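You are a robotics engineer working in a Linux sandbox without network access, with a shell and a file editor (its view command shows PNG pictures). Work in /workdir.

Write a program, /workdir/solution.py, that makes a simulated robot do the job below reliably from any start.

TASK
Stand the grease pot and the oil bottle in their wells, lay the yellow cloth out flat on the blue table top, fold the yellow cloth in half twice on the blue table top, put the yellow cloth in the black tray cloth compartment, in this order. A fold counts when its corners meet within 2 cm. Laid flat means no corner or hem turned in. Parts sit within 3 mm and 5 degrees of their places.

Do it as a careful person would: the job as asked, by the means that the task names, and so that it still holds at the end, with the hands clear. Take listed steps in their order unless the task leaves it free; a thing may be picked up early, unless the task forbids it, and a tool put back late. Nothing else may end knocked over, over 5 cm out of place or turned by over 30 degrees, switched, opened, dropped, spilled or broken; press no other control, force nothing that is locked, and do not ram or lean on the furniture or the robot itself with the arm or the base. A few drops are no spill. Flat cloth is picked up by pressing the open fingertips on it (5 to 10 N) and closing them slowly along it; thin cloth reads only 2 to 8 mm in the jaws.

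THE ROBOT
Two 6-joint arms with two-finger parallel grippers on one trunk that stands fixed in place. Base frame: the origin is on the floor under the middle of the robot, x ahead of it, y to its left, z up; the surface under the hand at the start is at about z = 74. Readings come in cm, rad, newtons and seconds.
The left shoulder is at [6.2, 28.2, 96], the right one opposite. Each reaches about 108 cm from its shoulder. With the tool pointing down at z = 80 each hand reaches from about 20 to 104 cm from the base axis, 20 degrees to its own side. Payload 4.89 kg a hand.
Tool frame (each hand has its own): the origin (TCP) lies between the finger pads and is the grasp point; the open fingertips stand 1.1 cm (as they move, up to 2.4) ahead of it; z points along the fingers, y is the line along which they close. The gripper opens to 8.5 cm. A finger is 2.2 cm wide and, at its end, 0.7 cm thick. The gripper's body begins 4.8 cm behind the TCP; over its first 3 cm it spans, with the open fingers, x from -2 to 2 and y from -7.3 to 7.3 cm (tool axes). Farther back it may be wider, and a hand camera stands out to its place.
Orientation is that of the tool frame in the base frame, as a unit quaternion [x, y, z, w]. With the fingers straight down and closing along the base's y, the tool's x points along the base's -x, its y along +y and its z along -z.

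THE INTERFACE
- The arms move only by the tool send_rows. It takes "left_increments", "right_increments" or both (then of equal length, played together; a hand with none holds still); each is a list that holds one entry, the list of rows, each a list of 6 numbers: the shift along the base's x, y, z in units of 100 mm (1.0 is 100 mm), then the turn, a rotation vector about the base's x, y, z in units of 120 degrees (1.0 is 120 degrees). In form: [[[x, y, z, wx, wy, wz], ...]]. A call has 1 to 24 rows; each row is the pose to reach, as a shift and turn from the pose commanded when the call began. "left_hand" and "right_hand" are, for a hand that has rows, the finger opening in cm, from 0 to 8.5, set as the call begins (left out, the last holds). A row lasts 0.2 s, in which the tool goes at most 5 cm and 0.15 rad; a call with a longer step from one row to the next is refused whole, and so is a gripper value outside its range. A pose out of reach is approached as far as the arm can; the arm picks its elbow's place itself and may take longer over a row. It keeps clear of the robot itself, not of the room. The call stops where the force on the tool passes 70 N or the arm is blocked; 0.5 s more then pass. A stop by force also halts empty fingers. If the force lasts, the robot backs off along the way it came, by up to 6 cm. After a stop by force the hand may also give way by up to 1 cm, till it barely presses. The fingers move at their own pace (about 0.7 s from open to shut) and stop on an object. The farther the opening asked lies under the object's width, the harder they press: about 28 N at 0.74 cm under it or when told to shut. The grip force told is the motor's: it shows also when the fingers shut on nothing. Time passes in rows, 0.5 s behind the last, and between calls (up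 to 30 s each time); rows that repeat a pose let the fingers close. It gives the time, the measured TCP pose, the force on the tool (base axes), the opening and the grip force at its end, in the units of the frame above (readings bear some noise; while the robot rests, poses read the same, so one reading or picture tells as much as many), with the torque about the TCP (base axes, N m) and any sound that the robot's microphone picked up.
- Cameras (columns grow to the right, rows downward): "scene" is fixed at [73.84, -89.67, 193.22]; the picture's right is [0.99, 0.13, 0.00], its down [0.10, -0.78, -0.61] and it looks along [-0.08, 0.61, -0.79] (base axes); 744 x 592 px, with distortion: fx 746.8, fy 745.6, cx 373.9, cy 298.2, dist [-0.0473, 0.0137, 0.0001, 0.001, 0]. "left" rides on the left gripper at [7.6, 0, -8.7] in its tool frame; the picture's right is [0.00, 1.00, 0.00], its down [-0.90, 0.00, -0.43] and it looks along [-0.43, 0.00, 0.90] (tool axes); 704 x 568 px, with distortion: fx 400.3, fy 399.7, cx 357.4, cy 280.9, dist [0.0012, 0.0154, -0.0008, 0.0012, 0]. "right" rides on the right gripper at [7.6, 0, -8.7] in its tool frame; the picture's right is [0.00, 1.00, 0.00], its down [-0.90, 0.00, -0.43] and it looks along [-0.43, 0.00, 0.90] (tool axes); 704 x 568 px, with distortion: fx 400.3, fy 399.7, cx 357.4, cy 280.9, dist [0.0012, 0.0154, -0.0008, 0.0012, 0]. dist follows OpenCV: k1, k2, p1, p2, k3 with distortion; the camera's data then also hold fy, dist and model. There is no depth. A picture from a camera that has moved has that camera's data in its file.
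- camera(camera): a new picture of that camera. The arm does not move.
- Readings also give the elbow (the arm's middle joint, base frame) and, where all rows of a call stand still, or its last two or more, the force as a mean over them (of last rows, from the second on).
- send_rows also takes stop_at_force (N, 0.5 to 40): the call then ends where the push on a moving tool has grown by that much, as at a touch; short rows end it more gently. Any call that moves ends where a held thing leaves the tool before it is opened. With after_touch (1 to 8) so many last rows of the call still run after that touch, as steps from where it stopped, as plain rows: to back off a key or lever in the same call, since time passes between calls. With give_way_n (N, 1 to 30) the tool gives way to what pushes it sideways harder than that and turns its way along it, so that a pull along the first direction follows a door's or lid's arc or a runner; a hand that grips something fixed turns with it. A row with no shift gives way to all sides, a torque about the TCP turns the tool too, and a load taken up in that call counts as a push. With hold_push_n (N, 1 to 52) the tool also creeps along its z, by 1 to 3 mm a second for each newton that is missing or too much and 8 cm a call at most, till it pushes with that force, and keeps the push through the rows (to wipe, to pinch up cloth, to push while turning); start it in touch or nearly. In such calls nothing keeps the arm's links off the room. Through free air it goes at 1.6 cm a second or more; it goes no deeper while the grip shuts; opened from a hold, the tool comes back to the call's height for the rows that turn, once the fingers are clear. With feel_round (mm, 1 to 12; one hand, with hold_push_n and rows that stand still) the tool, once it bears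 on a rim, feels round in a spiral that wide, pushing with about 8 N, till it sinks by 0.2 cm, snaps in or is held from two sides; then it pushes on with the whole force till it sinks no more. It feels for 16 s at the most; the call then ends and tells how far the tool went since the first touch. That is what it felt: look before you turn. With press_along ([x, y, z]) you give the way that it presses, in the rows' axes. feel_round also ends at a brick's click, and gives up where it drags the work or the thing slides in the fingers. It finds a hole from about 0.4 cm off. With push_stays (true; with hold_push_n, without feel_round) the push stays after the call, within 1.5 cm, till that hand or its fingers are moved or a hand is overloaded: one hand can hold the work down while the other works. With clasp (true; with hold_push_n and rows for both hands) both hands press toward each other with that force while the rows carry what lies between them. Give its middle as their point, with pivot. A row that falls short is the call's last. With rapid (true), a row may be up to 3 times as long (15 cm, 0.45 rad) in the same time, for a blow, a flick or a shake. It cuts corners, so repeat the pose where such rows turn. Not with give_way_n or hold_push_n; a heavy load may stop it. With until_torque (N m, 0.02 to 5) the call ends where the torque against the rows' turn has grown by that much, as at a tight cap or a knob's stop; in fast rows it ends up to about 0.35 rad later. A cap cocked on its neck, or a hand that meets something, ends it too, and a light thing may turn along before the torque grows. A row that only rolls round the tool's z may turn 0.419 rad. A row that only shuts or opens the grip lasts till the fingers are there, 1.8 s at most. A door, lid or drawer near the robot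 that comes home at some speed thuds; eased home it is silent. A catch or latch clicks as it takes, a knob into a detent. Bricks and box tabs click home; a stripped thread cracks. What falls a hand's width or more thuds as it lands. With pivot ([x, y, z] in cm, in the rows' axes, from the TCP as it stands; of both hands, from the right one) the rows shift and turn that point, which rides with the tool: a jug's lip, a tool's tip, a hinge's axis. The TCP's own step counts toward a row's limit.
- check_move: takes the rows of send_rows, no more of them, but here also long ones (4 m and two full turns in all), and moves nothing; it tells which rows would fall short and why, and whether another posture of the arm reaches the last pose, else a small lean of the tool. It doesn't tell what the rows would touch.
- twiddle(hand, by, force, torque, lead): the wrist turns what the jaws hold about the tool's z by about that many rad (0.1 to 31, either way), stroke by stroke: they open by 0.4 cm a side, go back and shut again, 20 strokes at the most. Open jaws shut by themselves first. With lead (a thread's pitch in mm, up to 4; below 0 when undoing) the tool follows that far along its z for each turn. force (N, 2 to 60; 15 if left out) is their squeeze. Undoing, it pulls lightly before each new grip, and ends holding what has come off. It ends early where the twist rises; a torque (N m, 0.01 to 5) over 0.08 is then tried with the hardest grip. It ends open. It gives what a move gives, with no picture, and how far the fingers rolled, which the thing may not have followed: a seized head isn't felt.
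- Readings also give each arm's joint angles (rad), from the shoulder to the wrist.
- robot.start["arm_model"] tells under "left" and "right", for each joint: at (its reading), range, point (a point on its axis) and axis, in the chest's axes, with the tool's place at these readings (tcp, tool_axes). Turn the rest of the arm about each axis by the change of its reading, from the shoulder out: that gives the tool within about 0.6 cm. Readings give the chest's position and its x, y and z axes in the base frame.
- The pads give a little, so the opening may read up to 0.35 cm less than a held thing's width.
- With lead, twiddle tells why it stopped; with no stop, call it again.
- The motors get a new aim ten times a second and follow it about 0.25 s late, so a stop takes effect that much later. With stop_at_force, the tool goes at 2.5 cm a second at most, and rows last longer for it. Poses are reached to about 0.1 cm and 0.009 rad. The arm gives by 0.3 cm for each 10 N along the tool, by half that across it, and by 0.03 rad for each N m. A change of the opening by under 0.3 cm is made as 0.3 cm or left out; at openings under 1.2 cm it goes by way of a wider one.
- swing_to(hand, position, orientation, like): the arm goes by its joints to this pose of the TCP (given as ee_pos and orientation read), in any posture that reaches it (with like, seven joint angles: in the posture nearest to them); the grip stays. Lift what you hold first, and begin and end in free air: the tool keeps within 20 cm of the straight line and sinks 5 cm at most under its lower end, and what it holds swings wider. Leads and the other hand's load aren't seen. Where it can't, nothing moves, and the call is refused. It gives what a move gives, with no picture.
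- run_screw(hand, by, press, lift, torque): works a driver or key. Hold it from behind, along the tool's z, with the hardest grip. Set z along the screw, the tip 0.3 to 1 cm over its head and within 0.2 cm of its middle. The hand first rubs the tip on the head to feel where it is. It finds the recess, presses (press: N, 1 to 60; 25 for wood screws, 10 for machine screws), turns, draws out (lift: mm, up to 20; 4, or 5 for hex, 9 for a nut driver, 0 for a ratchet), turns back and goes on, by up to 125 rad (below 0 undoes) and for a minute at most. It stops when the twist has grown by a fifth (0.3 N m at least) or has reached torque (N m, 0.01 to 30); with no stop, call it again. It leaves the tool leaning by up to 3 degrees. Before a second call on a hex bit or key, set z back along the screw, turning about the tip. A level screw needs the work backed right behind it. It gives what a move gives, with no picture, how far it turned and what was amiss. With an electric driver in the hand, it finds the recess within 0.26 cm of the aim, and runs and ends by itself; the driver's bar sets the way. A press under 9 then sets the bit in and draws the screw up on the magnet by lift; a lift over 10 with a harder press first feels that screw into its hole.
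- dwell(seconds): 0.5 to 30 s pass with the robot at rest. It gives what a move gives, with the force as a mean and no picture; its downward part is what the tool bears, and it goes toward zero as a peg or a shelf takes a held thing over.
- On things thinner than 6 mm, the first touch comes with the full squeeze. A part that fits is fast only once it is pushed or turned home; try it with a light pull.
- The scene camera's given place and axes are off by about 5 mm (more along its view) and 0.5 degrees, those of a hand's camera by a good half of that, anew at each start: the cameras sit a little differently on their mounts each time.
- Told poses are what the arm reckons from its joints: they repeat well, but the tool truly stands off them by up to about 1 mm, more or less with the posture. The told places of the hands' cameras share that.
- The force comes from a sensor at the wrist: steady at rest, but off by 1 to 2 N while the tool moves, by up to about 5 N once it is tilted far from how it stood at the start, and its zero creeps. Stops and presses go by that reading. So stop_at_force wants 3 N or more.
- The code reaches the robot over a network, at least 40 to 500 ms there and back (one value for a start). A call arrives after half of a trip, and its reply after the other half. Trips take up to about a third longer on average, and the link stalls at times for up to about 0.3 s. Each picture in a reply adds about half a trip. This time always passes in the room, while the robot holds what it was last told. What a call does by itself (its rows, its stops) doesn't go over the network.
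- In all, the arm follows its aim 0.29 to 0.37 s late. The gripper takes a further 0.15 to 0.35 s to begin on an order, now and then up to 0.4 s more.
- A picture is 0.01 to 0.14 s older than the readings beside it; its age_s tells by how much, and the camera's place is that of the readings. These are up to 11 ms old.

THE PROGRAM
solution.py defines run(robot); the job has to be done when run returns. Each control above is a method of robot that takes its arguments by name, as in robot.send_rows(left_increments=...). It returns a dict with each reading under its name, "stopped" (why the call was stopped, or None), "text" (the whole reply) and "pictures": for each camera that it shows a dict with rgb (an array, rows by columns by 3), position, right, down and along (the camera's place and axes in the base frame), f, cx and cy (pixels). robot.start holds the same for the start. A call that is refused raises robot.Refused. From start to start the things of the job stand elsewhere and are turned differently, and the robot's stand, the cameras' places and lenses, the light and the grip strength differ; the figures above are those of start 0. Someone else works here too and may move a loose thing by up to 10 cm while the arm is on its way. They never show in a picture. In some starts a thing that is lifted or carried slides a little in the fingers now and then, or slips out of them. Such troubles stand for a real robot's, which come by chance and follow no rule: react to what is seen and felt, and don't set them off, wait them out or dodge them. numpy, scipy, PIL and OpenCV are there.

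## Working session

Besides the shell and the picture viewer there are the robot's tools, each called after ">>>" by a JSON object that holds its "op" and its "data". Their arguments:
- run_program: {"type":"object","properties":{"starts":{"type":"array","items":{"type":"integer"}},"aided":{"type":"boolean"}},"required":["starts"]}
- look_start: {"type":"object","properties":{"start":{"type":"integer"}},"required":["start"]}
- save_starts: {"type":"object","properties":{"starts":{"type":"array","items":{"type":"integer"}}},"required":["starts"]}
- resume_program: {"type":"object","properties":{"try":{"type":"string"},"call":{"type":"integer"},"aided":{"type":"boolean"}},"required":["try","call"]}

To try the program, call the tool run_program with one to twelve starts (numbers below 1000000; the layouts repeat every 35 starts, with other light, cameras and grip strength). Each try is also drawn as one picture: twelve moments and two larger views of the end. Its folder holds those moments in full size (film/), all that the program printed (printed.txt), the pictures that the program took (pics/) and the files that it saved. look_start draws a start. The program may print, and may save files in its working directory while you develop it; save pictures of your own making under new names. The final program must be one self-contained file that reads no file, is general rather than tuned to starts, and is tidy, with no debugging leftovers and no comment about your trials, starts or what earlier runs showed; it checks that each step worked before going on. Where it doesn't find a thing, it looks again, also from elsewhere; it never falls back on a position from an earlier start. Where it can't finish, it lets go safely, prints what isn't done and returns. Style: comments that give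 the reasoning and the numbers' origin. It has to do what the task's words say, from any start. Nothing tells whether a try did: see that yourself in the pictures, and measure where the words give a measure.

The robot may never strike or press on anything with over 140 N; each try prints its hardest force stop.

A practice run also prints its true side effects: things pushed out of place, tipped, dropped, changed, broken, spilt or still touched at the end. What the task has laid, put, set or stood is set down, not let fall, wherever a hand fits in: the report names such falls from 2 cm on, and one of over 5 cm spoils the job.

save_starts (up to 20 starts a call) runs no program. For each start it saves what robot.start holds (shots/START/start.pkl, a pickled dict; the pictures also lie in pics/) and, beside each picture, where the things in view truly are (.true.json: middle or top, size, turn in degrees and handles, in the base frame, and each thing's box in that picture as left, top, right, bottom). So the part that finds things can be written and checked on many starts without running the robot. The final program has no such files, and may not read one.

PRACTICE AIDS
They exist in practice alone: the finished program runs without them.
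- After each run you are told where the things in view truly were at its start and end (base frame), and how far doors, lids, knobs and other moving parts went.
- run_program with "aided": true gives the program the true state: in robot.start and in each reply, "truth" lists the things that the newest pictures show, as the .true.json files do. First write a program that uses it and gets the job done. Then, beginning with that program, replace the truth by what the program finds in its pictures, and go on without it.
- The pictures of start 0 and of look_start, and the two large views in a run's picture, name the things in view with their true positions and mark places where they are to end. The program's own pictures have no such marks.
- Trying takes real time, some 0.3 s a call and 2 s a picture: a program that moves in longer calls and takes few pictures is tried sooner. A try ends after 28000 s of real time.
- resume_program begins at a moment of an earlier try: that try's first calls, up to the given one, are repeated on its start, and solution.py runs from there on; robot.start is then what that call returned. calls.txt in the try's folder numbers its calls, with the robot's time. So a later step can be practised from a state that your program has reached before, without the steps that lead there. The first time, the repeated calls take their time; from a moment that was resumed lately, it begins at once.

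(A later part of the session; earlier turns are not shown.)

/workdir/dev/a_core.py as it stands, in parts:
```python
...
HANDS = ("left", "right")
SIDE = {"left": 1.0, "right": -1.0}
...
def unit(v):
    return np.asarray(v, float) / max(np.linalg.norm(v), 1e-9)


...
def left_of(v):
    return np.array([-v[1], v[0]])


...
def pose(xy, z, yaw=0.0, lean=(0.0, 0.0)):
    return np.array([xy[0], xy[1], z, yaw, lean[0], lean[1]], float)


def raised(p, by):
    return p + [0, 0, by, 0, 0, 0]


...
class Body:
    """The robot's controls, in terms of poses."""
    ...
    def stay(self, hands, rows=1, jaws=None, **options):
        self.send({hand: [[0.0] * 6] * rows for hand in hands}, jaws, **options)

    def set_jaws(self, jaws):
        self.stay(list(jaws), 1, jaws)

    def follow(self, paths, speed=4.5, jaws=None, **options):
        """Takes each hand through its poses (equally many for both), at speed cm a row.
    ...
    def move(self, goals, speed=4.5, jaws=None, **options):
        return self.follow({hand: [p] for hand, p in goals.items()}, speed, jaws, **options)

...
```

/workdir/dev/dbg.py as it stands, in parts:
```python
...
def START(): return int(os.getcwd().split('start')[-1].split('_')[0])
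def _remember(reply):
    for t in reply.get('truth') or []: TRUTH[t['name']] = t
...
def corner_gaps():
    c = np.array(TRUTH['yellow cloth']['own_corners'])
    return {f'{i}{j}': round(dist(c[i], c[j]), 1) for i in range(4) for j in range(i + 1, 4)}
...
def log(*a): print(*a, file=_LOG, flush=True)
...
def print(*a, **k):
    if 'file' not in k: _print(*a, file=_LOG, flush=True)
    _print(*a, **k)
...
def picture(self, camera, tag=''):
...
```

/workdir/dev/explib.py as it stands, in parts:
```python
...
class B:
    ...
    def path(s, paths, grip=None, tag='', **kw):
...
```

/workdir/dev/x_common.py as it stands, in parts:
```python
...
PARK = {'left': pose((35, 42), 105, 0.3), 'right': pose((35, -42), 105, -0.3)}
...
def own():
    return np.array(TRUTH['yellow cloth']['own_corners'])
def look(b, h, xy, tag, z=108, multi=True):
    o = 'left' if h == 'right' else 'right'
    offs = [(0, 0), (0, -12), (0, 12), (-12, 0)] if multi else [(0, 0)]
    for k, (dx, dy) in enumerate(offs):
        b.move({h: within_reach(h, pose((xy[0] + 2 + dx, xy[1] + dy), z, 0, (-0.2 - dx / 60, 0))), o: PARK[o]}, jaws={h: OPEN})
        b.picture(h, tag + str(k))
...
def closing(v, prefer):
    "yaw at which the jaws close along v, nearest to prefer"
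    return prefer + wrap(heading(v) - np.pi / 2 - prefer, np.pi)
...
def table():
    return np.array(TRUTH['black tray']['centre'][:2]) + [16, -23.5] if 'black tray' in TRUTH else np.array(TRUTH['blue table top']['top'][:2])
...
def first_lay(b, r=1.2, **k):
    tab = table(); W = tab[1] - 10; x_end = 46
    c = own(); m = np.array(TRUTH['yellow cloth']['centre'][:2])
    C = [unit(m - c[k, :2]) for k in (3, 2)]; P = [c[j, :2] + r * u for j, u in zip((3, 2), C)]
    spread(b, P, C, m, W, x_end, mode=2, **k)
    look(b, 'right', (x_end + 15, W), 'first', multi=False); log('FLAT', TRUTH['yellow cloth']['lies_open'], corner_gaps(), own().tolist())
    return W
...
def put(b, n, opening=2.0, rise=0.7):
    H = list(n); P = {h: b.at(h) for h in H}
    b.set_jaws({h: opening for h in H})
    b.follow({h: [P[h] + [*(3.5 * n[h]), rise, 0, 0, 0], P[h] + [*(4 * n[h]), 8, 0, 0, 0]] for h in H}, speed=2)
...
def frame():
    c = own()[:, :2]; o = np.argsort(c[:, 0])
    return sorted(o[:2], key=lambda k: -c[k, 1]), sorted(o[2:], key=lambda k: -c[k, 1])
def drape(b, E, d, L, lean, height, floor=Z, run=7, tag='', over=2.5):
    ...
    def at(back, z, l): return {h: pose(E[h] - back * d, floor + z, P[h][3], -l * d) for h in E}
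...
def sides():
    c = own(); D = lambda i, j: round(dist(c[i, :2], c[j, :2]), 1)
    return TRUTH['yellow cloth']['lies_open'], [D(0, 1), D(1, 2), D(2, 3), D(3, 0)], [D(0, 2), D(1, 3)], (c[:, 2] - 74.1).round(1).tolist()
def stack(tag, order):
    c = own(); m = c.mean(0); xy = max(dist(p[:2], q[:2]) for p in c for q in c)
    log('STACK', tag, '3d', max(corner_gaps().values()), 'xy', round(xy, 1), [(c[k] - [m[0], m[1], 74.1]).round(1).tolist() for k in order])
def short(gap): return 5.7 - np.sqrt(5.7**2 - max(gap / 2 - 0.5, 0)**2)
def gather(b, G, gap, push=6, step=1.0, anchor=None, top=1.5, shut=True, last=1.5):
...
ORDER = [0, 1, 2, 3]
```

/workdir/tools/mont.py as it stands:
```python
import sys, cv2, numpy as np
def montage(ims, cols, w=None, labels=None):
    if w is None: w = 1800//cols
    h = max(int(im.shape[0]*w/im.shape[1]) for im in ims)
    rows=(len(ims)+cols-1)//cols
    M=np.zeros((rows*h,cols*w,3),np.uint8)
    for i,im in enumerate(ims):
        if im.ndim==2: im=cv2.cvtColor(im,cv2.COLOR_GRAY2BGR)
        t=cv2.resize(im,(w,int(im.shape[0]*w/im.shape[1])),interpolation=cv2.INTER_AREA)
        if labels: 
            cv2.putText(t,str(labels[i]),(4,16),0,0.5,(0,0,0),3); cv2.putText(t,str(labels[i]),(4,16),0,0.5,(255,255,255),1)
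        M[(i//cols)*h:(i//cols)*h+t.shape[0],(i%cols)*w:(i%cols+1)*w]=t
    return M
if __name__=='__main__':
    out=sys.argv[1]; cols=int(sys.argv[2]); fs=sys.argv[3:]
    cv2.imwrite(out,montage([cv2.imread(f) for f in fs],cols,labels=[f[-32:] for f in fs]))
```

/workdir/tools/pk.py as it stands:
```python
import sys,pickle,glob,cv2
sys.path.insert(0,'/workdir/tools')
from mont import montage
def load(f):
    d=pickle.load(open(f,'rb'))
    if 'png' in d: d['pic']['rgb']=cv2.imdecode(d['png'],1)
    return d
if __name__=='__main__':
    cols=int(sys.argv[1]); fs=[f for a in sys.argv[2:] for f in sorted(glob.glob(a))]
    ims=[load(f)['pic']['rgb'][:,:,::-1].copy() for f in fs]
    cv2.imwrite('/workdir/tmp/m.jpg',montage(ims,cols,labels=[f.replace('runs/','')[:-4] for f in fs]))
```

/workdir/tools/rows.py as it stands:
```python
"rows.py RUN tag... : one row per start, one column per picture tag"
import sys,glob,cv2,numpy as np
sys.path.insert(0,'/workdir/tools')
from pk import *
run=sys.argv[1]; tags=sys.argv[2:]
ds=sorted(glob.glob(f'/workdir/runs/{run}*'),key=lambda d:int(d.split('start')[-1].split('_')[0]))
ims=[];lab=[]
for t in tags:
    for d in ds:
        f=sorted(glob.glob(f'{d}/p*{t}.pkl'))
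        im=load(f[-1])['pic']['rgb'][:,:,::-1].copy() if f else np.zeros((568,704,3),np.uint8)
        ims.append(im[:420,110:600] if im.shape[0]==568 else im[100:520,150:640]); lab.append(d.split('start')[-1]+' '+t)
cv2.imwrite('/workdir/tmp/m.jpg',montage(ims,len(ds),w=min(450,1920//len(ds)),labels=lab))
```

```bash
cd /workdir; cat > tools/st.py <<'E'
import sys,glob,re,ast,numpy as np
run=sys.argv[1]
for d in sorted(glob.glob(f'/workdir/runs/{run}*'),key=lambda d:int(d.split('start')[-1].split('_')[0])):
    print('==',d.split('start')[-1])
    for l in open(d+'/log.txt'):
        l=re.sub(r'np.float64\(([^)]*)\)',r'\1',l.strip('\n'))
        if l.startswith('STACK'):
            w=l.split(); a=np.array(ast.literal_eval(l[l.index('[['):]))
            ax=2 if 'hang' in w[1] else 1
            f=lambda v:' '.join(f'{x:4.1f}' for x in v-v.mean())
            print(f'  {w[1]:7s} {w[3]:>4s} along {f(a[:,ax])} | x {f(a[:,0])}'+(f' | z {np.ptp(a[:,2]):.1f}' if w[1] in('fold2','end') else ''))
        elif l.startswith(tuple(sys.argv[2:])): print(' ',l[:150])
E
python3 tools/st.py 015 FOLD1 PULLED REGRIP; python3 tools/rows.py 015 left_packet0 left_plowed left_leaned left_regrip left_end0
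```

```text
== 8
  FOLD1 0 0 [[-0.1, 0.7, 0.4], [0.0, 1.1, 0.2]]
  PULLED IN [-3.1, -2.6, 2.5, 3.5] hand 0.0
  hang2   19.4 along  0.4 -1.0 -1.0  1.8 | x -1.9  6.2 -2.4 -1.9
  held2   17.3 along -1.2  7.8 -7.4  0.7 | x -1.2  6.3 -1.9 -3.2
  fold2   17.3 along -1.2  7.8 -7.4  0.8 | x -1.2  6.4 -1.9 -3.2 | z 1.2
  plowed  17.3 along -1.2  7.9 -7.5  0.8 | x -1.4  6.3 -1.6 -3.5
  REGRIP 0 1.5 0.24 43.1
  regrip  17.2 along -1.3  7.8 -7.5  0.9 | x -1.3  6.4 -1.5 -3.6
  hang3   18.0 along  0.7 -1.7 -1.6  2.7 | x -3.2  8.8 -1.7 -4.1
  held3   20.4 along  3.0 -3.2 -4.8  5.2 | x -3.2 11.9 -1.9 -6.8
  end     20.4 along  3.0 -3.2 -4.8  5.2 | x -3.2 11.9 -1.9 -6.8 | z 0.9
== 43
  FOLD1 0.015 0 [[-0.1, 0.6, 0.4], [0.0, 1.0, 0.2]]
  PULLED IN [-3.1, -2.8, 2.6, 3.4] hand -0.0
  hang2   19.1 along  0.6 -1.1 -1.1  1.7 | x -2.2  4.7 -0.7 -1.8
  held2   15.6 along -0.9  7.9 -7.3  0.4 | x -1.7  4.1  0.5 -2.9
  fold2   15.6 along -0.9  8.0 -7.2  0.2 | x -1.8  4.1  0.6 -3.0 | z 0.5
  plowed  15.6 along -1.0  7.8 -7.5  0.6 | x -1.8  4.1  0.8 -3.2
  REGRIP 0 1.5 0.29 7.6
  regrip  15.6 along -1.1  7.6 -7.5  0.9 | x -1.8  4.2  0.9 -3.2
  hang3   19.4 along  1.8 -2.5 -2.5  3.1 | x -6.3  3.8  8.0 -5.6
  held3   19.1 along  3.0 -0.2 -7.3  4.6 | x -6.8  5.2  8.2 -6.7
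  end     19.1 along  3.1 -0.2 -7.3  4.5 | x -6.8  5.2  8.2 -6.7 | z 0.8
== 78
  FOLD1 0 0.2 [[-1.2, 2.5, 0.0], [-0.5, 1.2, 0.0]]
  PULLED IN [-3.6, -2.2, 2.1, 2.9] hand 0.01
  hang2    5.2 along  0.2 -0.3 -0.8  1.0 | x -0.8  0.6  0.1  0.2
  held2    4.5 along  1.9  0.5 -2.2 -0.3 | x -1.3  1.1  0.5 -0.3
  fold2    4.5 along  1.9  0.5 -2.2 -0.1 | x -1.3  1.1  0.5 -0.3 | z 0.1
  plowed   4.3 along  1.8  0.4 -2.1 -0.1 | x -1.3  1.1  0.6 -0.3
  REGRIP 0 1.5 0.31 37.9
  regrip   4.3 along  1.8  0.4 -2.1 -0.1 | x -1.3  1.1  0.6 -0.3
  hang3    3.5 along  0.4 -0.2 -1.2  1.0 | x -1.1  0.4  0.5  0.1
  held3    2.4 along  0.2 -0.3 -0.9  0.9 | x -1.2  1.1  0.2 -0.1
  end      2.4 along  0.2 -0.3 -0.9  0.9 | x -1.1  1.1  0.1 -0.1 | z 0.3
== 113
  FOLD1 0 -0.2 [[0.0, 0.4, 0.4], [0.3, 0.8, 0.2]]
  PULLED IN [-3.2, -2.4, 1.8, 3.1] hand -0.06
  hang2    5.0 along  0.6 -1.2 -1.2  1.9 | x -1.9  0.2  2.1 -0.5
  held2    3.8 along  1.0 -1.6 -1.1  1.6 | x -1.3  1.5  0.2 -0.3
  fold2    3.8 along  1.0 -1.6 -1.1  1.6 | x -1.3  1.5  0.1 -0.3 | z 0.2
  plowed   3.8 along  1.0 -1.6 -1.2  1.8 | x -1.3  1.5  0.1 -0.2
  REGRIP 0 1.5 0.48 5.6
  regrip   3.9 along  1.0 -1.7 -1.1  1.8 | x -1.4  1.4  0.1 -0.2
  hang3    5.0 along -0.4 -2.3  0.0  2.7 | x -1.0  0.4  0.6 -0.1
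  held3    4.7 along -0.9 -1.1 -0.2  2.4 | x -0.3  1.2 -0.2 -0.8
  end      4.7 along -0.9 -1.1 -0.3  2.4 | x -0.2  1.2 -0.2 -0.8 | z 2.4
== 148
  FOLD1 0 0 [[-0.1, 0.7, 0.4], [0.1, 1.1, 0.2]]
  PULLED IN [-3.2, -2.8, 2.6, 3.4] hand 0.01
  hang2   18.4 along  0.4 -1.1 -1.1  1.7 | x -1.9  4.8 -1.4 -1.6
  held2   15.4 along -1.6  7.5 -6.6  0.7 | x -1.4  5.0 -1.2 -2.5
  fold2   15.4 along -1.7  7.5 -6.6  0.8 | x -1.4  5.0 -1.1 -2.5 | z 0.8
  plowed  15.4 along -1.8  7.4 -6.7  1.2 | x -1.2  5.1 -1.1 -2.8
  leaned  15.4 along -1.8  7.4 -6.7  1.1 | x -1.2  5.2 -1.0 -2.9
  REGRIP 0.9 1.6 0.28 23.6
  regrip  15.4 along -1.8  7.4 -6.7  1.2 | x -1.2  5.2 -1.0 -2.9
  hang3   18.6 along  1.5 -2.3 -2.3  3.2 | x -5.0  8.0  2.3 -5.3
  held3   22.0 along  4.9 -4.8 -6.9  6.9 | x -6.3 11.6  1.6 -7.0
  end     22.0 along  4.9 -4.8 -6.9  6.9 | x -6.3 11.7  1.7 -6.9 | z 0.8
== 183
  FOLD1 0.015 0 [[-0.2, 0.7, 0.5], [-0.1, 1.0, 0.0]]
  PULLED IN [-3.2, -2.7, 2.4, 3.3] hand 0.04
  hang2    4.0 along -0.3 -0.7 -0.9  1.8 | x -0.9  0.2 -0.4  1.1
  held2    2.7 along  0.1 -0.7 -1.1  1.6 | x -0.4  0.5  0.1 -0.2
  fold2    2.6 along  0.1 -0.6 -1.0  1.6 | x -0.4  0.5  0.1 -0.2 | z 0.4
  plowed   2.7 along  0.1 -0.6 -1.1  1.6 | x -0.4  0.5  0.1 -0.2
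  leaned   2.6 along  0.1 -0.7 -1.1  1.6 | x -0.3  0.5  0.1 -0.2
  REGRIP 0.9 1.6 0.27 31.2
  regrip   2.6 along  0.1 -0.7 -1.1  1.6 | x -0.4  0.5  0.1 -0.2
  hang3    3.1 along -0.3 -0.7 -1.0  2.0 | x -0.6  0.1  0.0  0.5
  held3    2.6 along -0.3 -0.6 -0.9  1.7 | x -0.4  0.0  0.0  0.3
  end      2.7 along -0.2 -0.6 -0.9  1.8 | x -0.4  0.0  0.0  0.3 | z 0.3
== 218
  FOLD1 0 0.2 [[0.6, 5.8, 0.2], [-2.8, 3.2, 0.0]]
  PULLED IN [-3.3, -1.3, 2.8, 3.2] hand -0.01
  hang2   21.5 along -0.7 -0.8 -0.8  2.4 | x -2.6  7.2 -3.8 -0.8
  held2   18.0 along -1.1  7.3 -8.4  2.1 | x -2.7  7.7 -1.2 -3.8
  fold2   17.9 along -1.1  7.3 -8.3  2.2 | x -2.7  7.7 -1.1 -3.9 | z 0.4
  plowed  17.7 along -1.3  7.2 -8.1  2.2 | x -2.7  7.8 -1.2 -4.0
  leaned  17.8 along -1.3  7.2 -8.1  2.2 | x -2.6  7.8 -1.2 -3.9
  REGRIP 0.9 1.6 0.19 43.6
  regrip  17.8 along -1.3  7.2 -8.1  2.2 | x -2.6  7.8 -1.2 -3.9
  hang3   23.5 along -1.1 -1.2 -1.4  3.7 | x -5.9 12.8 -1.4 -5.5
  held3   23.9 along  2.6 -5.2 -4.1  6.8 | x -5.4 14.4 -2.6 -6.3
  end     23.9 along  2.6 -5.2 -4.1  6.8 | x -5.5 14.4 -2.6 -6.3 | z 3.4
== 253
  FOLD1 0 -0.2 [[-1.4, 1.9, 0.4], [-0.2, 0.9, 0.0]]
  PULLED IN [-3.6, -2.6, 3.5, 3.5] hand -0.05
  hang2    5.7 along -0.9 -0.9  0.2  1.5 | x -0.9  0.6 -0.0  0.4
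  held2    4.2 along  1.7 -1.5 -0.5  0.4 | x -1.2  1.2 -0.1  0.1
  fold2    4.2 along  1.7 -1.5 -0.5  0.4 | x -1.3  1.2 -0.1  0.1 | z 0.9
  plowed   4.2 along  1.6 -1.6 -0.4  0.5 | x -1.3  1.2 -0.1  0.2
  leaned   4.1 along  1.6 -1.6 -0.5  0.5 | x -1.2  1.2 -0.1  0.1
  REGRIP 0.9 1.6 0.63 6.2
  regrip   4.2 along  1.6 -1.6 -0.6  0.6 | x -1.3  1.2 -0.1  0.2
  hang3    4.7 along -1.1 -1.3 -0.3  2.7 | x -0.2  1.3 -0.1 -1.1
  held3    4.7 along -1.0 -1.1 -0.4  2.6 | x -0.7  1.7  0.0 -1.0
  end      4.7 along -1.0 -1.1 -0.4  2.6 | x -0.7  1.6  0.0 -1.0 | z 1.2
== 288
  FOLD1 0 0 [[-0.1, 0.6, 0.4], [-0.1, 0.7, 0.0]]
  PULLED IN [-3.1, -2.8, 2.7, 3.5] hand 0.05
  hang2   19.1 along  0.7 -1.1 -1.1  1.6 | x -2.2  4.5 -0.5 -1.6
  held2   15.2 along -1.1  7.8 -7.0  0.4 | x -1.4  3.6  0.8 -2.9
  fold2   15.2 along -1.1  7.8 -7.0  0.4 | x -1.4  3.6  0.8 -3.0 | z 0.5
  plowed  15.1 along -1.2  7.8 -7.1  0.5 | x -1.4  3.6  1.0 -3.4
  leaned  15.1 along -1.2  7.8 -7.1  0.4 | x -1.4  3.6  1.0 -3.3
  REGRIP 0.9 2.4 0.2 24.1
  regrip  15.1 along -1.2  7.8 -7.1  0.4 | x -1.4  3.6  1.0 -3.3
  hang3   19.4 along  0.3 -1.5 -1.5  2.7 | x -7.3  6.4  7.6 -6.7
  held3   19.1 along  3.4 -3.8 -5.6  5.9 | x -7.1  7.3  7.6 -7.7
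  end     19.2 along  3.4 -3.8 -5.6  6.0 | x -7.1  7.3  7.6 -7.7 | z 1.4
== 323
  FOLD1 0.015 0 [[0.3, 1.4, 0.2], [-0.4, 1.6, 0.0]]
  PULLED IN [-3.4, -2.6, 2.5, 3.1] hand 0.05
  hang2   17.9 along  0.0 -1.1 -1.1  2.1 | x -1.9  3.9 -0.3 -1.6
  held2   15.2 along -1.1  7.4 -7.6  1.4 | x -1.2  3.5  0.9 -3.3
  fold2   15.2 along -1.1  7.3 -7.7  1.5 | x -1.2  3.5  0.9 -3.3 | z 0.0
  plowed  15.2 along -1.3  7.0 -8.0  2.2 | x -1.0  3.6  1.0 -3.5
  leaned  15.2 along -1.2  7.1 -7.9  2.1 | x -1.0  3.6  1.0 -3.5
  REGRIP 0.9 2.4 0.24 42.9
  regrip  15.2 along -1.2  7.1 -7.9  2.1 | x -1.0  3.6  1.0 -3.5
  hang3   21.2 along  0.5 -2.0 -2.0  3.6 | x -5.1  3.3  6.3 -4.4
  held3   20.6 along  2.6 -1.0 -7.9  6.4 | x -5.0  4.6  7.5 -7.2
  end     20.7 along  2.6 -1.0 -8.0  6.4 | x -5.0  4.7  7.6 -7.2 | z 0.5
== 358
  FOLD1 0 0.2 [[-0.2, 3.2, 0.3], [-0.2, 1.5, 0.0]]
  PULLED IN [-3.6, -2.2, 2.5, 2.9] hand -0.06
  hang2   18.9 along  0.7 -0.8 -0.8  1.0 | x -3.1  4.9 -1.8 -0.0
  held2   16.8 along -1.1  8.5 -7.6  0.3 | x -2.5  5.0  0.1 -2.7
  fold2   16.8 along -1.2  8.5 -7.6  0.4 | x -2.5  5.0  0.2 -2.8 | z 0.4
  plowed  16.7 along -1.1  8.3 -7.7  0.4 | x -2.3  4.8  0.1 -2.7
  leaned  16.8 along -1.2  8.4 -7.7  0.5 | x -2.3  4.9  0.2 -2.8
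  REGRIP 0.9 2.4 0.2 25.8
  regrip  16.8 along -1.3  8.4 -7.7  0.5 | x -2.3  4.9  0.2 -2.9
  hang3   20.4 along -0.0 -1.3 -1.3  2.7 | x -5.3  1.5  9.6 -5.9
  held3   19.8 along  2.3  0.2 -7.2  4.8 | x -6.8  3.8  9.4 -6.4
  end     19.8 along  2.3  0.2 -7.2  4.8 | x -6.8  3.8  9.4 -6.4 | z 1.1
== 393
  FOLD1 0 -0.2 [[-2.2, -0.9, 0.1], [-0.2, 0.2, 0.1]]
  PULLED IN [-3.2, -2.7, 2.4, 2.9] hand 0.04
  hang2    6.6 along  1.6 -0.5 -1.0 -0.1 | x -2.4 -0.6 -0.8  3.8
  held2    6.9 along  2.3 -0.3 -1.1 -1.0 | x -2.2 -0.7 -0.8  3.8
  fold2    6.9 along  2.3 -0.3 -1.1 -1.0 | x -2.2 -0.7 -0.8  3.8 | z 0.4
  plowed   6.8 along  2.2 -0.2 -1.0 -0.9 | x -2.2 -0.7 -0.8  3.8
  leaned   6.8 along  2.2 -0.3 -1.0 -0.9 | x -2.2 -0.7 -0.8  3.8
  REGRIP 0.9 2.4 0.29 44.0
  regrip   6.8 along  2.2 -0.3 -1.0 -0.9 | x -2.2 -0.7 -0.8  3.8
  hang3    3.6 along  0.9 -0.5 -0.5  0.2 | x -0.8  0.1 -0.8  1.6
  held3    2.9 along  1.8 -0.5 -0.9 -0.4 | x -0.5 -0.0 -0.8  1.4
  end      2.9 along  1.8 -0.5 -0.9 -0.4 | x -0.5  0.0 -0.8  1.3 | z 0.3
```

View /workdir/tmp/m.jpg

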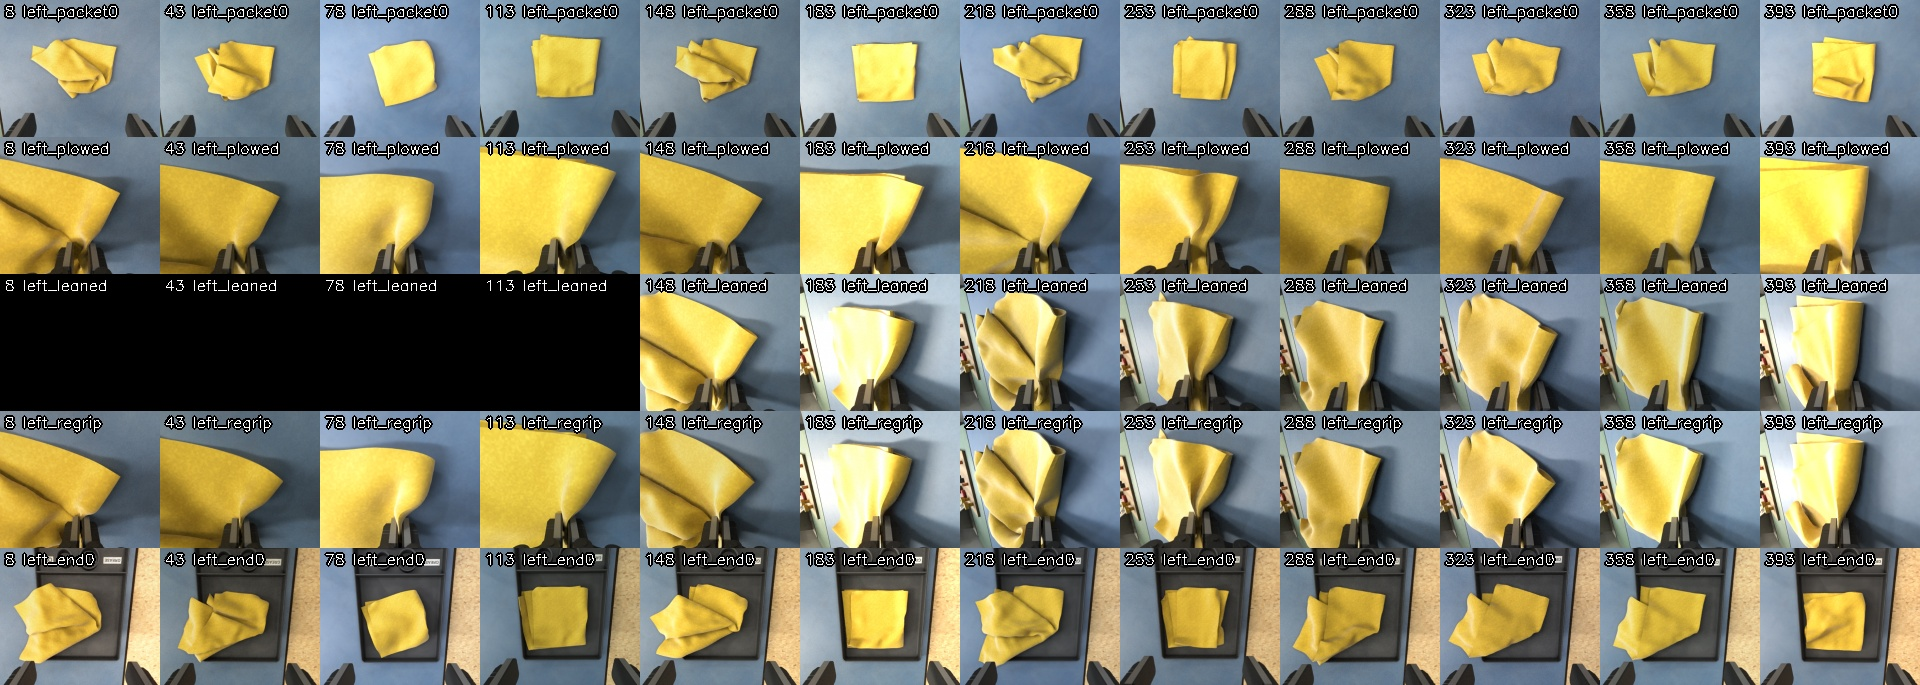

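```bash
cd /workdir; for r in 014 015; do for s in 8 43 78 113 148 183 218 253 288 323 358 393; do echo -n "$r $s: "; grep -B8 "^GATHER 8" runs/${r}_start$s/log.txt | python3 -c "
import sys,re
o=[]
for l in sys.stdin:
    m=re.search(r't=([\d.]+).*l \[([^\]]*)\] F\[([^\]]*)\] g([-\d.]+)/([-\d.]+)',l)
    if m: o.append('g%s z%.2f F%s'%(m.group(4),float(m.group(2).split(',')[2])-74,m.group(3).split(',')[2].strip()))
print(' | '.join(o[-7:]))"; done; done; python3 - <<'E'
import sys; sys.path.insert(0,'/workdir/tools')
from pk import *
import glob,cv2
ims=[];lab=[]
for s in (8,43,148,288,183,113,253,78):
  for t in ('pinched2','hang2'):
    f=glob.glob(f'/workdir/runs/015_start{s}/p*left_{t}.pkl')[0]
    ims.append(load(f)['pic']['rgb'][:,:,::-1][0:430,170:550].copy()); lab.append(f'{s} {t}')
o=list(range(0,16,2))+list(range(1,16,2))
cv2.imwrite('/workdir/tmp/m.jpg',montage([ims[i] for i in o],8,w=240,labels=[lab[i] for i in o]))
E
```

```text
014 8: g8.04 z7.94 F-0.6 | g8.04 z0.34 F-0.3 | g8.09 z-0.96 F1.8 | g8.11 z-0.99 F5.4 | g0.65 z0.16 F25.8
014 43: g8.0 z-0.98 F4.8 | g6.57 z-0.50 F6.3 | g5.24 z-0.21 F6.3 | g4.04 z-0.02 F6.2 | g2.83 z0.10 F6.2 | g1.4 z0.17 F6.3 | g1.08 z0.17 F6.1
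014 78: g7.92 z-0.94 F8.5 | g6.55 z-0.51 F10.1 | g5.35 z-0.22 F9.5 | g3.91 z0.00 F8.8 | g2.71 z0.13 F9.5 | g1.51 z0.18 F9.7 | g0.84 z0.19 F10.0
014 113: g8.03 z7.98 F0.2 | g8.03 z0.29 F0.9 | g8.07 z-1.02 F2.3 | g8.1 z-1.04 F4.8 | g0.37 z0.09 F25.5
014 148: g8.07 z-1.10 F5.4 | g6.75 z-0.67 F5.9 | g5.53 z-0.36 F7.4 | g4.2 z-0.12 F7.3 | g2.8 z0.01 F6.8 | g1.55 z0.07 F5.7 | g0.8 z0.10 F8.0
014 183: g8.07 z-0.89 F7.7 | g6.72 z-0.42 F9.7 | g5.29 z-0.10 F9.7 | g4.05 z0.10 F10.5 | g2.65 z0.24 F9.6 | g1.35 z0.29 F9.5 | g0.68 z0.41 F11.6
014 218: g8.03 z8.02 F-0.6 | g8.03 z0.31 F0.6 | g8.03 z-0.96 F2.3 | g8.08 z-0.98 F4.8 | g0.32 z0.15 F26.7
014 253: g8.05 z-1.04 F5.4 | g6.75 z-0.61 F7.0 | g5.42 z-0.29 F6.3 | g4.13 z-0.06 F6.4 | g2.76 z0.07 F6.3 | g1.5 z0.15 F5.6 | g0.73 z0.24 F8.4
014 288: g8.08 z-1.01 F4.9 | g6.84 z-0.64 F9.4 | g5.52 z-0.30 F8.8 | g4.24 z-0.08 F9.6 | g2.68 z0.07 F8.7 | g1.6 z0.12 F9.6 | g0.32 z0.17 F9.6
014 323: g8.07 z8.03 F0.2 | g8.07 z0.29 F0.9 | g8.07 z-0.96 F2.2 | g8.13 z-0.99 F4.6 | g0.92 z0.15 F26.1
014 358: g8.04 z-0.98 F4.5 | g6.76 z-0.58 F6.8 | g5.48 z-0.28 F6.7 | g4.12 z-0.03 F5.9 | g2.88 z0.09 F5.7 | g1.56 z0.17 F6.6 | g0.68 z0.32 F9.7
014 393: g8.12 z-1.02 F9.5 | g6.67 z-0.53 F10.4 | g5.37 z-0.22 F10.6 | g4.09 z0.00 F10.5 | g2.67 z0.15 F8.7 | g1.36 z0.20 F8.9 | g0.32 z0.20 F9.6
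015 8: g8.09 z-0.96 F4.8 | g6.67 z-0.50 F7.2 | g5.47 z-0.23 F7.7 | g4.13 z0.00 F8.0 | g2.76 z0.12 F7.8 | g1.44 z0.17 F7.7 | g0.77 z0.19 F7.9
015 43: g8.12 z-1.02 F7.2 | g6.76 z-0.58 F4.9 | g5.12 z-0.19 F8.3 | g4.08 z-0.01 F7.6 | g2.68 z0.14 F6.2 | g1.36 z0.19 F6.1 | g0.88 z0.15 F8.3
015 78: g8.11 z-1.00 F5.6 | g6.67 z-0.53 F8.5 | g5.35 z-0.22 F8.2 | g3.96 z0.03 F7.2 | g2.71 z0.13 F6.2 | g1.37 z0.18 F5.6 | g0.36 z0.16 F7.8
015 113: g8.07 z-1.05 F6.2 | g6.77 z-0.60 F7.6 | g5.33 z-0.29 F7.8 | g4.0 z-0.06 F8.1 | g2.77 z0.05 F8.1 | g1.44 z0.13 F6.1 | g1.04 z0.14 F5.8
015 148: g8.12 z-1.11 F5.6 | g6.88 z-0.70 F8.6 | g5.55 z-0.36 F8.1 | g4.08 z-0.11 F7.2 | g2.75 z0.01 F7.7 | g1.55 z0.06 F7.5 | g0.88 z0.06 F7.9
015 183: g8.07 z-0.88 F6.1 | g6.67 z-0.42 F7.3 | g5.32 z-0.10 F7.6 | g3.92 z0.11 F5.8 | g2.75 z0.23 F6.1 | g1.51 z0.29 F6.0 | g0.68 z0.29 F6.1
015 218: g8.08 z-0.99 F5.4 | g6.59 z-0.53 F7.6 | g5.36 z-0.23 F7.5 | g4.03 z-0.01 F6.8 | g2.72 z0.13 F7.1 | g1.41 z0.18 F5.5 | g0.8 z0.18 F4.8
015 253: g8.05 z-1.02 F6.9 | g6.75 z-0.59 F7.6 | g5.35 z-0.27 F6.4 | g4.13 z-0.07 F7.2 | g2.8 z0.06 F7.9 | g1.4 z0.11 F7.4 | g0.73 z0.11 F7.3
015 288: g8.12 z-1.03 F6.4 | g6.84 z-0.61 F8.2 | g5.52 z-0.30 F8.0 | g4.2 z-0.06 F7.8 | g2.8 z0.09 F7.6 | g1.36 z0.16 F7.4 | g0.92 z0.16 F7.5
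015 323: g8.07 z-1.01 F6.0 | g6.65 z-0.54 F8.4 | g5.24 z-0.21 F8.0 | g4.08 z-0.01 F7.8 | g2.72 z0.11 F5.8 | g1.28 z0.16 F8.6 | g0.8 z0.18 F6.8
015 358: g8.08 z-1.00 F6.3 | g6.8 z-0.58 F7.3 | g5.48 z-0.30 F6.9 | g4.24 z-0.06 F6.7 | g2.8 z0.09 F7.2 | g1.52 z0.14 F7.2 | g0.92 z0.17 F7.1
015 393: g8.09 z-0.97 F5.8 | g6.61 z-0.50 F7.0 | g5.39 z-0.18 F7.6 | g4.09 z0.00 F6.0 | g2.73 z0.14 F7.6 | g1.39 z0.20 F6.9 | g0.87 z0.22 F9.4
```

View /workdir/tmp/m.jpg

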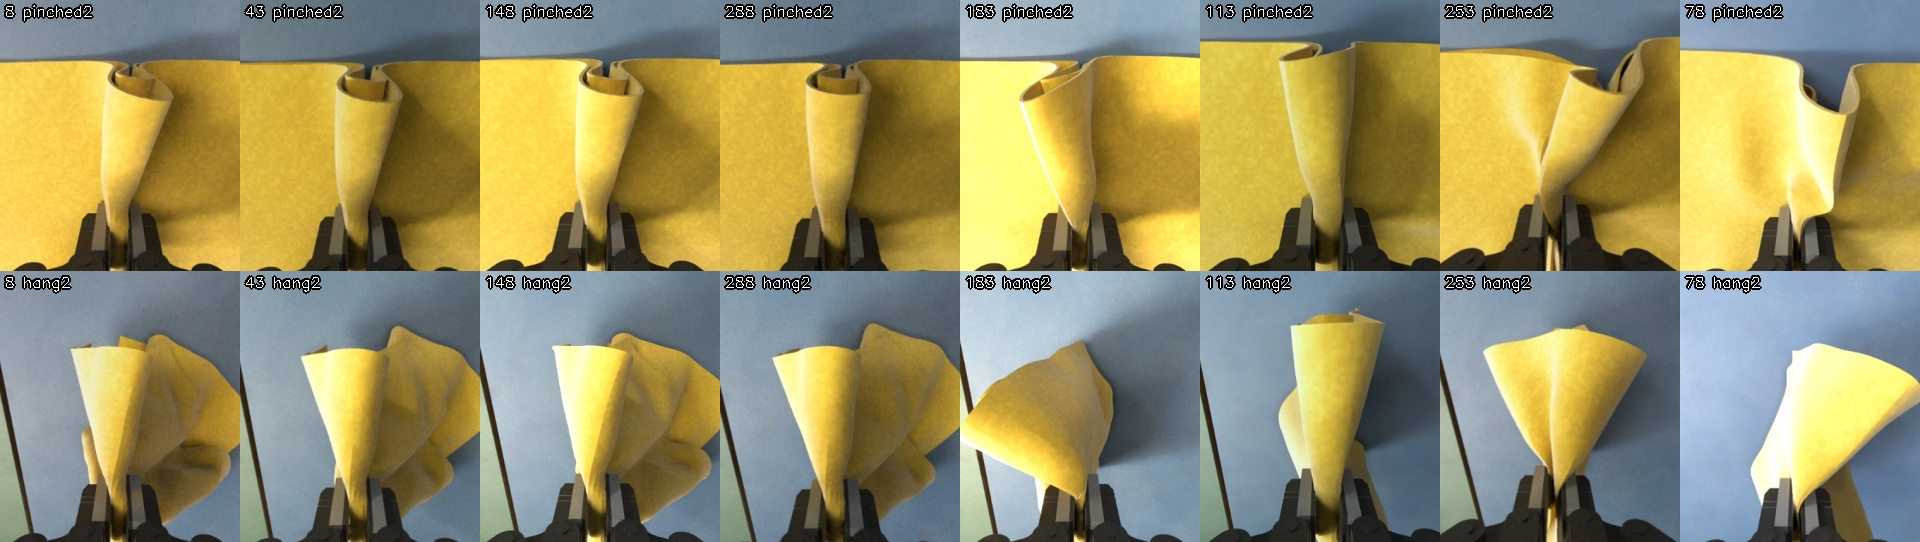

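```bash
cd /workdir; python3 - <<'E'
import glob,re,ast,numpy as np
D=lambda c,i,j: np.linalg.norm(c[i,:2]-c[j,:2])
for f in sorted(glob.glob('runs/00[5-9]*/log.txt')+glob.glob('runs/01[01]*/log.txt')):
    seen=[]
    for l in open(f):
        m=re.search(r'PIC \w+ (\S+) \((\[\[.*\]\]), ([\d.]+), ([\d.]+)\)',l)
        if m and float(m.group(3))>=0.95:
            c=np.array(ast.literal_eval(m.group(2)))
            s=f'{D(c,0,2):.1f}/{D(c,1,3):.1f}'
            if not seen or seen[-1]!=s: seen.append(s)
    if seen: print(f[5:-8],' '.join(seen[:14]))
print()
for f in sorted(glob.glob('runs/012*/log.txt')):
    o=[]
    for l in open(f):
        if l.startswith('VAR2'): o.append(l.strip())
        if l.startswith('GRAB'): o.append(l.strip()[5:])
        if l.startswith('STATE fold2'):
            c=np.array(ast.literal_eval(l[l.index('[['):l.index(']]')+2])); y=c[[1,2,3,0],1]; o.append(str((y-y.mean()).round(1)))
    print(f[5:-8],*o)
E
```

```text
007_start17 43.1/42.8
007_start20 43.8/43.9
007_start8 42.9/40.7 43.4/42.5
008_start113 45.0/41.7
008_start148 45.0/41.8 42.9/40.7 43.7/42.9 44.3/42.9 44.4/43.0 44.4/43.8 43.7/43.5 44.5/44.2 44.6/44.3
008_start183 44.9/41.8
008_start218 44.9/41.8
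008_start253 44.9/42.0
008_start43 45.0/42.0
008_start78 44.9/41.6
008_start8 44.8/41.7
009_start113 44.9/41.1 44.6/41.8 44.3/43.0 44.7/43.6 44.0/43.5
009_start148 45.0/40.8 44.3/40.4 44.6/41.5
009_start183 44.8/41.7 44.7/41.7 44.5/41.3 44.5/41.6 43.9/41.7 44.0/41.5 44.0/41.7 43.9/41.7
009_start218 44.9/40.9 44.7/40.9 44.7/41.1
009_start253 45.0/40.9 44.8/40.5 44.8/42.0 44.7/41.8 44.7/42.1 44.6/41.9 43.9/40.3 43.9/40.4
009_start288 44.8/41.4 44.5/41.0 44.7/42.1 42.9/41.9 44.0/41.9 44.2/41.9
009_start323 44.8/41.0 44.6/41.1 43.6/41.0 43.5/41.0 44.4/41.2 44.2/40.7 44.3/40.7
009_start358 44.9/41.3 43.0/42.1 43.9/42.2 44.0/42.9 44.3/43.0 42.4/43.8
009_start393 45.0/40.9 44.6/39.0 44.7/40.1 44.5/40.4 44.5/40.5 44.8/41.4 44.1/41.6 44.2/40.9 44.3/41.3
009_start43 44.9/40.9 42.7/40.5 44.0/41.7 44.3/40.0 44.0/41.3 43.8/41.3 44.0/41.6 43.9/41.6 43.8/40.7 44.0/41.6
009_start78 44.9/42.0 44.7/41.2 44.7/42.6 44.8/41.2 44.8/41.8 44.2/41.6 44.6/41.6 44.1/41.8 44.1/41.7 44.0/41.7 44.1/41.7 44.1/41.5 44.1/41.7
009_start8 44.8/41.0 44.2/42.0 43.4/41.4 44.4/41.8 44.4/42.3
010_start113 45.1/40.9 43.3/40.7
010_start148 45.0/41.0
010_start183 45.0/40.9 44.8/40.7
010_start218 45.0/41.1 44.4/42.0 42.7/41.4
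010_start253 44.8/41.4
010_start43 44.9/41.0 44.4/41.8 44.2/42.4 42.5/41.2
010_start78 44.8/42.2 44.4/42.8 43.4/41.7
010_start8 44.9/40.9 43.3/40.4
011_start113 45.0/42.2
011_start148 44.8/42.0 44.8/42.9
011_start183 44.9/42.0 44.9/42.9
011_start218 44.9/42.0 44.9/42.9
011_start253 44.9/42.1 44.9/43.0
011_start43 44.7/41.9
011_start78 44.9/41.8
011_start8 44.9/41.9

012_start113 [(0.3, 4.3), (0.41, 3.0)] [(0.63, 12.9)] VAR2 6 12 7 [ 0.8 -1.5  0.6  0.2] [(0.63, 23.0)]
012_start148 [(0.33, 23.5), (0.72, 17.9)] [(0.68, 5.7)] VAR2 4 12 7 [ 2.2 -1.4 -0.9  0.1] [(0.88, 7.2)]
012_start183 [(0.19, 31.8), (0.32, 4.7)] [(0.92, 31.8)] VAR2 6 6 5 [ 0.9 -2.5  0.5  1.2] [(0.19, 31.9)]
012_start218 [(0.19, 43.9), (0.19, 44.2)] [(0.32, 11.8)] VAR2 5 9 5.5 [ 2.2 -1.2 -0.5 -0.5] [(0.64, 31.7)]
012_start253 [(0.21, 38.9), (0.21, 38.9)] [(0.38, 39.1)] VAR2 8 12 6 [ 0.8 -0.9 -0.1  0. ] [(0.38, 38.4)]
012_start43 [(0.29, 9.8), (0.23, 8.7)] [(0.44, 24.1)] VAR2 6 6 7 [ 3.5 -2.8 -0.3 -0.6] [(0.48, 23.5)]
012_start78 [(0.19, 37.6), (0.24, 10.0)] [(0.84, 35.1)] VAR2 8 6 7 [ 1.4 -0.6 -0.2 -0.6] [(0.36, 38.4)]
012_start8 [(0.29, 6.1), (0.29, 5.4)] [(0.19, 43.0)] VAR2 4 6 7 [ 1.2  7.9 -9.3  0.3] [(0.24, 41.6)]
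```

```bash
cd /workdir; cat >> dev/x_common.py <<'E'
def square(b, h, d, kind, tag):
    c = own()[ORDER]; along = c[:, :2] @ d; f = -left_of(d); by = along[3] - along.min()
    if by < 0.5: return
    edge = along.min() + {'fence': -0.15, 'pin': 0.45}[kind]; lean = {'fence': 0.08, 'pin': 0.04}[kind]; gap = by + 2.0
    by = by + {'fence': 0.0, 'pin': -0.45}[kind]
    xy = (edge + gap / 2) * d + ((c[:, :2] @ f).max() + 2.5) * f
    p = pose(xy, c[:, 2].min() - 0.1, closing(d, 0), lean * d)
    gather(b, {h: p}, gap, 5, 0.6, {h: -d}, top=2.0, shut=False, last=gap - by)
    b.picture(h, 'squaring' + tag); b.move({h: raised(b.at(h), 10)}); b.picture(h, 'squared' + tag); log('SQUARE', kind, round(by, 1)); stack('sq' + tag, ORDER)
E
cat > dev/e12.py <<'E'
def main(robot):
    b = Body(robot); _remember(robot.start); v = (START() // 35) % 12
    W = first_lay(b, r=1.2, lean=0, height=0.6, press=True); log('LAID', sides())
    if TRUTH['yellow cloth']['lies_open'] < 0.9: return
    gap, side = 3.5, 4.5
    N, F = frame(); c = own()[:, :2]; ORDER[:] = (N[0], F[0], F[1], N[1])
    M = [(c[a] + c[f]) / 2 for a, f in zip(N, F)]; e = unit(M[0] - M[1]); n = -left_of(e)
    G = {h: pose(m - SIDE[h] * side * e, Z, closing(n, -SIDE[h] * 1.57)) for h, m in zip(HANDS, M)}
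    gather(b, G, gap, 6, 0)
    drape(b, {h: G[h][:2] + 7 * n for h in HANDS}, n, 15.7 - gap / 2, 0.7, 1.5)
    put(b, {h: n for h in HANDS}, 1.4)
    look(b, 'right', (58, W), 'fold1', z=98, multi=False)
    c = own(); log('FOLD1', [(c[a] - c[f]).round(1).tolist() for a, f in zip(N, F)])
    c = own()[:, :2]; A = (c[N[0]] + c[F[0]]) / 2; B = (c[N[1]] + c[F[1]]) / 2
    d = unit(A - B); f = -left_of(d)
    gap, push, step = 8, 7, 1.3; off = 7.5; pre = [2.5, 4.0][v % 2]; shift = [0, -0.5, -0.25][v % 3]
    b.move({'right': PARK['right']})
    G = {'left': pose((A + B) / 2 + off * f + shift * d, Z, closing(d, 0))}
    gather(b, G, gap, push, step, shut=False, last=gap - pre)
    b.move({'left': raised(b.at('left'), 1.5)}); b.set_jaws({'left': gap}); b.picture('left', 'pre2')
    b.move({'left': raised(G['left'], -1 - short(gap))}, speed=0.5, stop_at_force=4); b.stay(['left'], 2, hold_push_n=push)
    for g in np.linspace(gap, 1.5, 6)[1:]: b.stay(['left'], 2, {'left': g}, hold_push_n=push)
    b.set_jaws({'left': 0}); b.picture('left', 'pinched2')
    log('PULLED IN', pre, shift, [round((own()[k, :2] - c[k]) @ d, 1) for k in ORDER], b.gap('left'), b.readings['left_grasp_force'])
    E = G['left'][:2] + 4 * d; depth = (gap + pre) / 2 - 0.3
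    drape(b, {'left': E}, d, 15.7 - depth, 0.6, 1.6, tag='2')
    put(b, {'left': d * 1.3}, 1.8)
    look(b, 'left', E - 6 * d, 'packet', z=98, multi=False); stack('fold2', ORDER)
    if max(corner_gaps().values()) > 6: return
    kind = ['fence', 'pin'][v // 6]
    c = own()[:, :2]; edge = E + d * ((c.mean(0) - E) @ d + 15.6)
    square(b, 'left', d, kind, 'A')
    depth = 4.5; out = 1.5; lean = [0, 0.9][v // 2 % 2]; last = 1.6
    gather(b, {'left': pose(edge + (out - depth) / 2 * d, Z, G['left'][3])}, depth + out, 6, 0.8, {'left': -d}, top=2.5, shut=False, last=last)
    if lean:
        p = b.at('left'); r = last / 2 + 0.7
        b.follow({'left': [pose(p[:2] + d * (last / 2) * (1 - np.cos(a)), Z + 0.25 + r * np.sin(a), p[3], -a * d) for a in np.linspace(0, lean, 7)]}, speed=1)
    b.set_jaws({'left': 0}); b.picture('left', 'regrip'); log('REGRIP', lean, b.gap('left'), b.readings['left_grasp_force'])
    comp = table() + [-12.8, 23.5]; L = 15.7 - 3.5
    drape(b, {'left': comp + (L - 7.8 + 2.0) * d}, d, L, 0.6, 1.8, floor=Z + 0.4, run=4, over=5, tag='3')
    put(b, {'left': d * 0.6}, 2.0, 2.0)
    look(b, 'left', comp, 'end', z=98, multi=False); stack('end', ORDER); log('MARGIN', (own()[:, 1].min() - comp[1] + 10.3).round(1))
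    if max(corner_gaps().values()) < 6 and own()[:, 1].min() - comp[1] + 10.3 > 2.0: square(b, 'left', d, kind, 'B')
E
cat dev/a_core.py dev/dbg.py dev/x_common.py dev/e12.py > solution.py; sed 's/if max(corner_gaps().values()) > 6: return/pass/' -i solution.py; for s in 8 183 393; do python3 tools/mock.py $s 2>&1 | tail -3; done; cat dev/a_core.py dev/dbg.py dev/x_common.py dev/e12.py > solution.py
```

```text
mock ok
mock ok
mock ok
```

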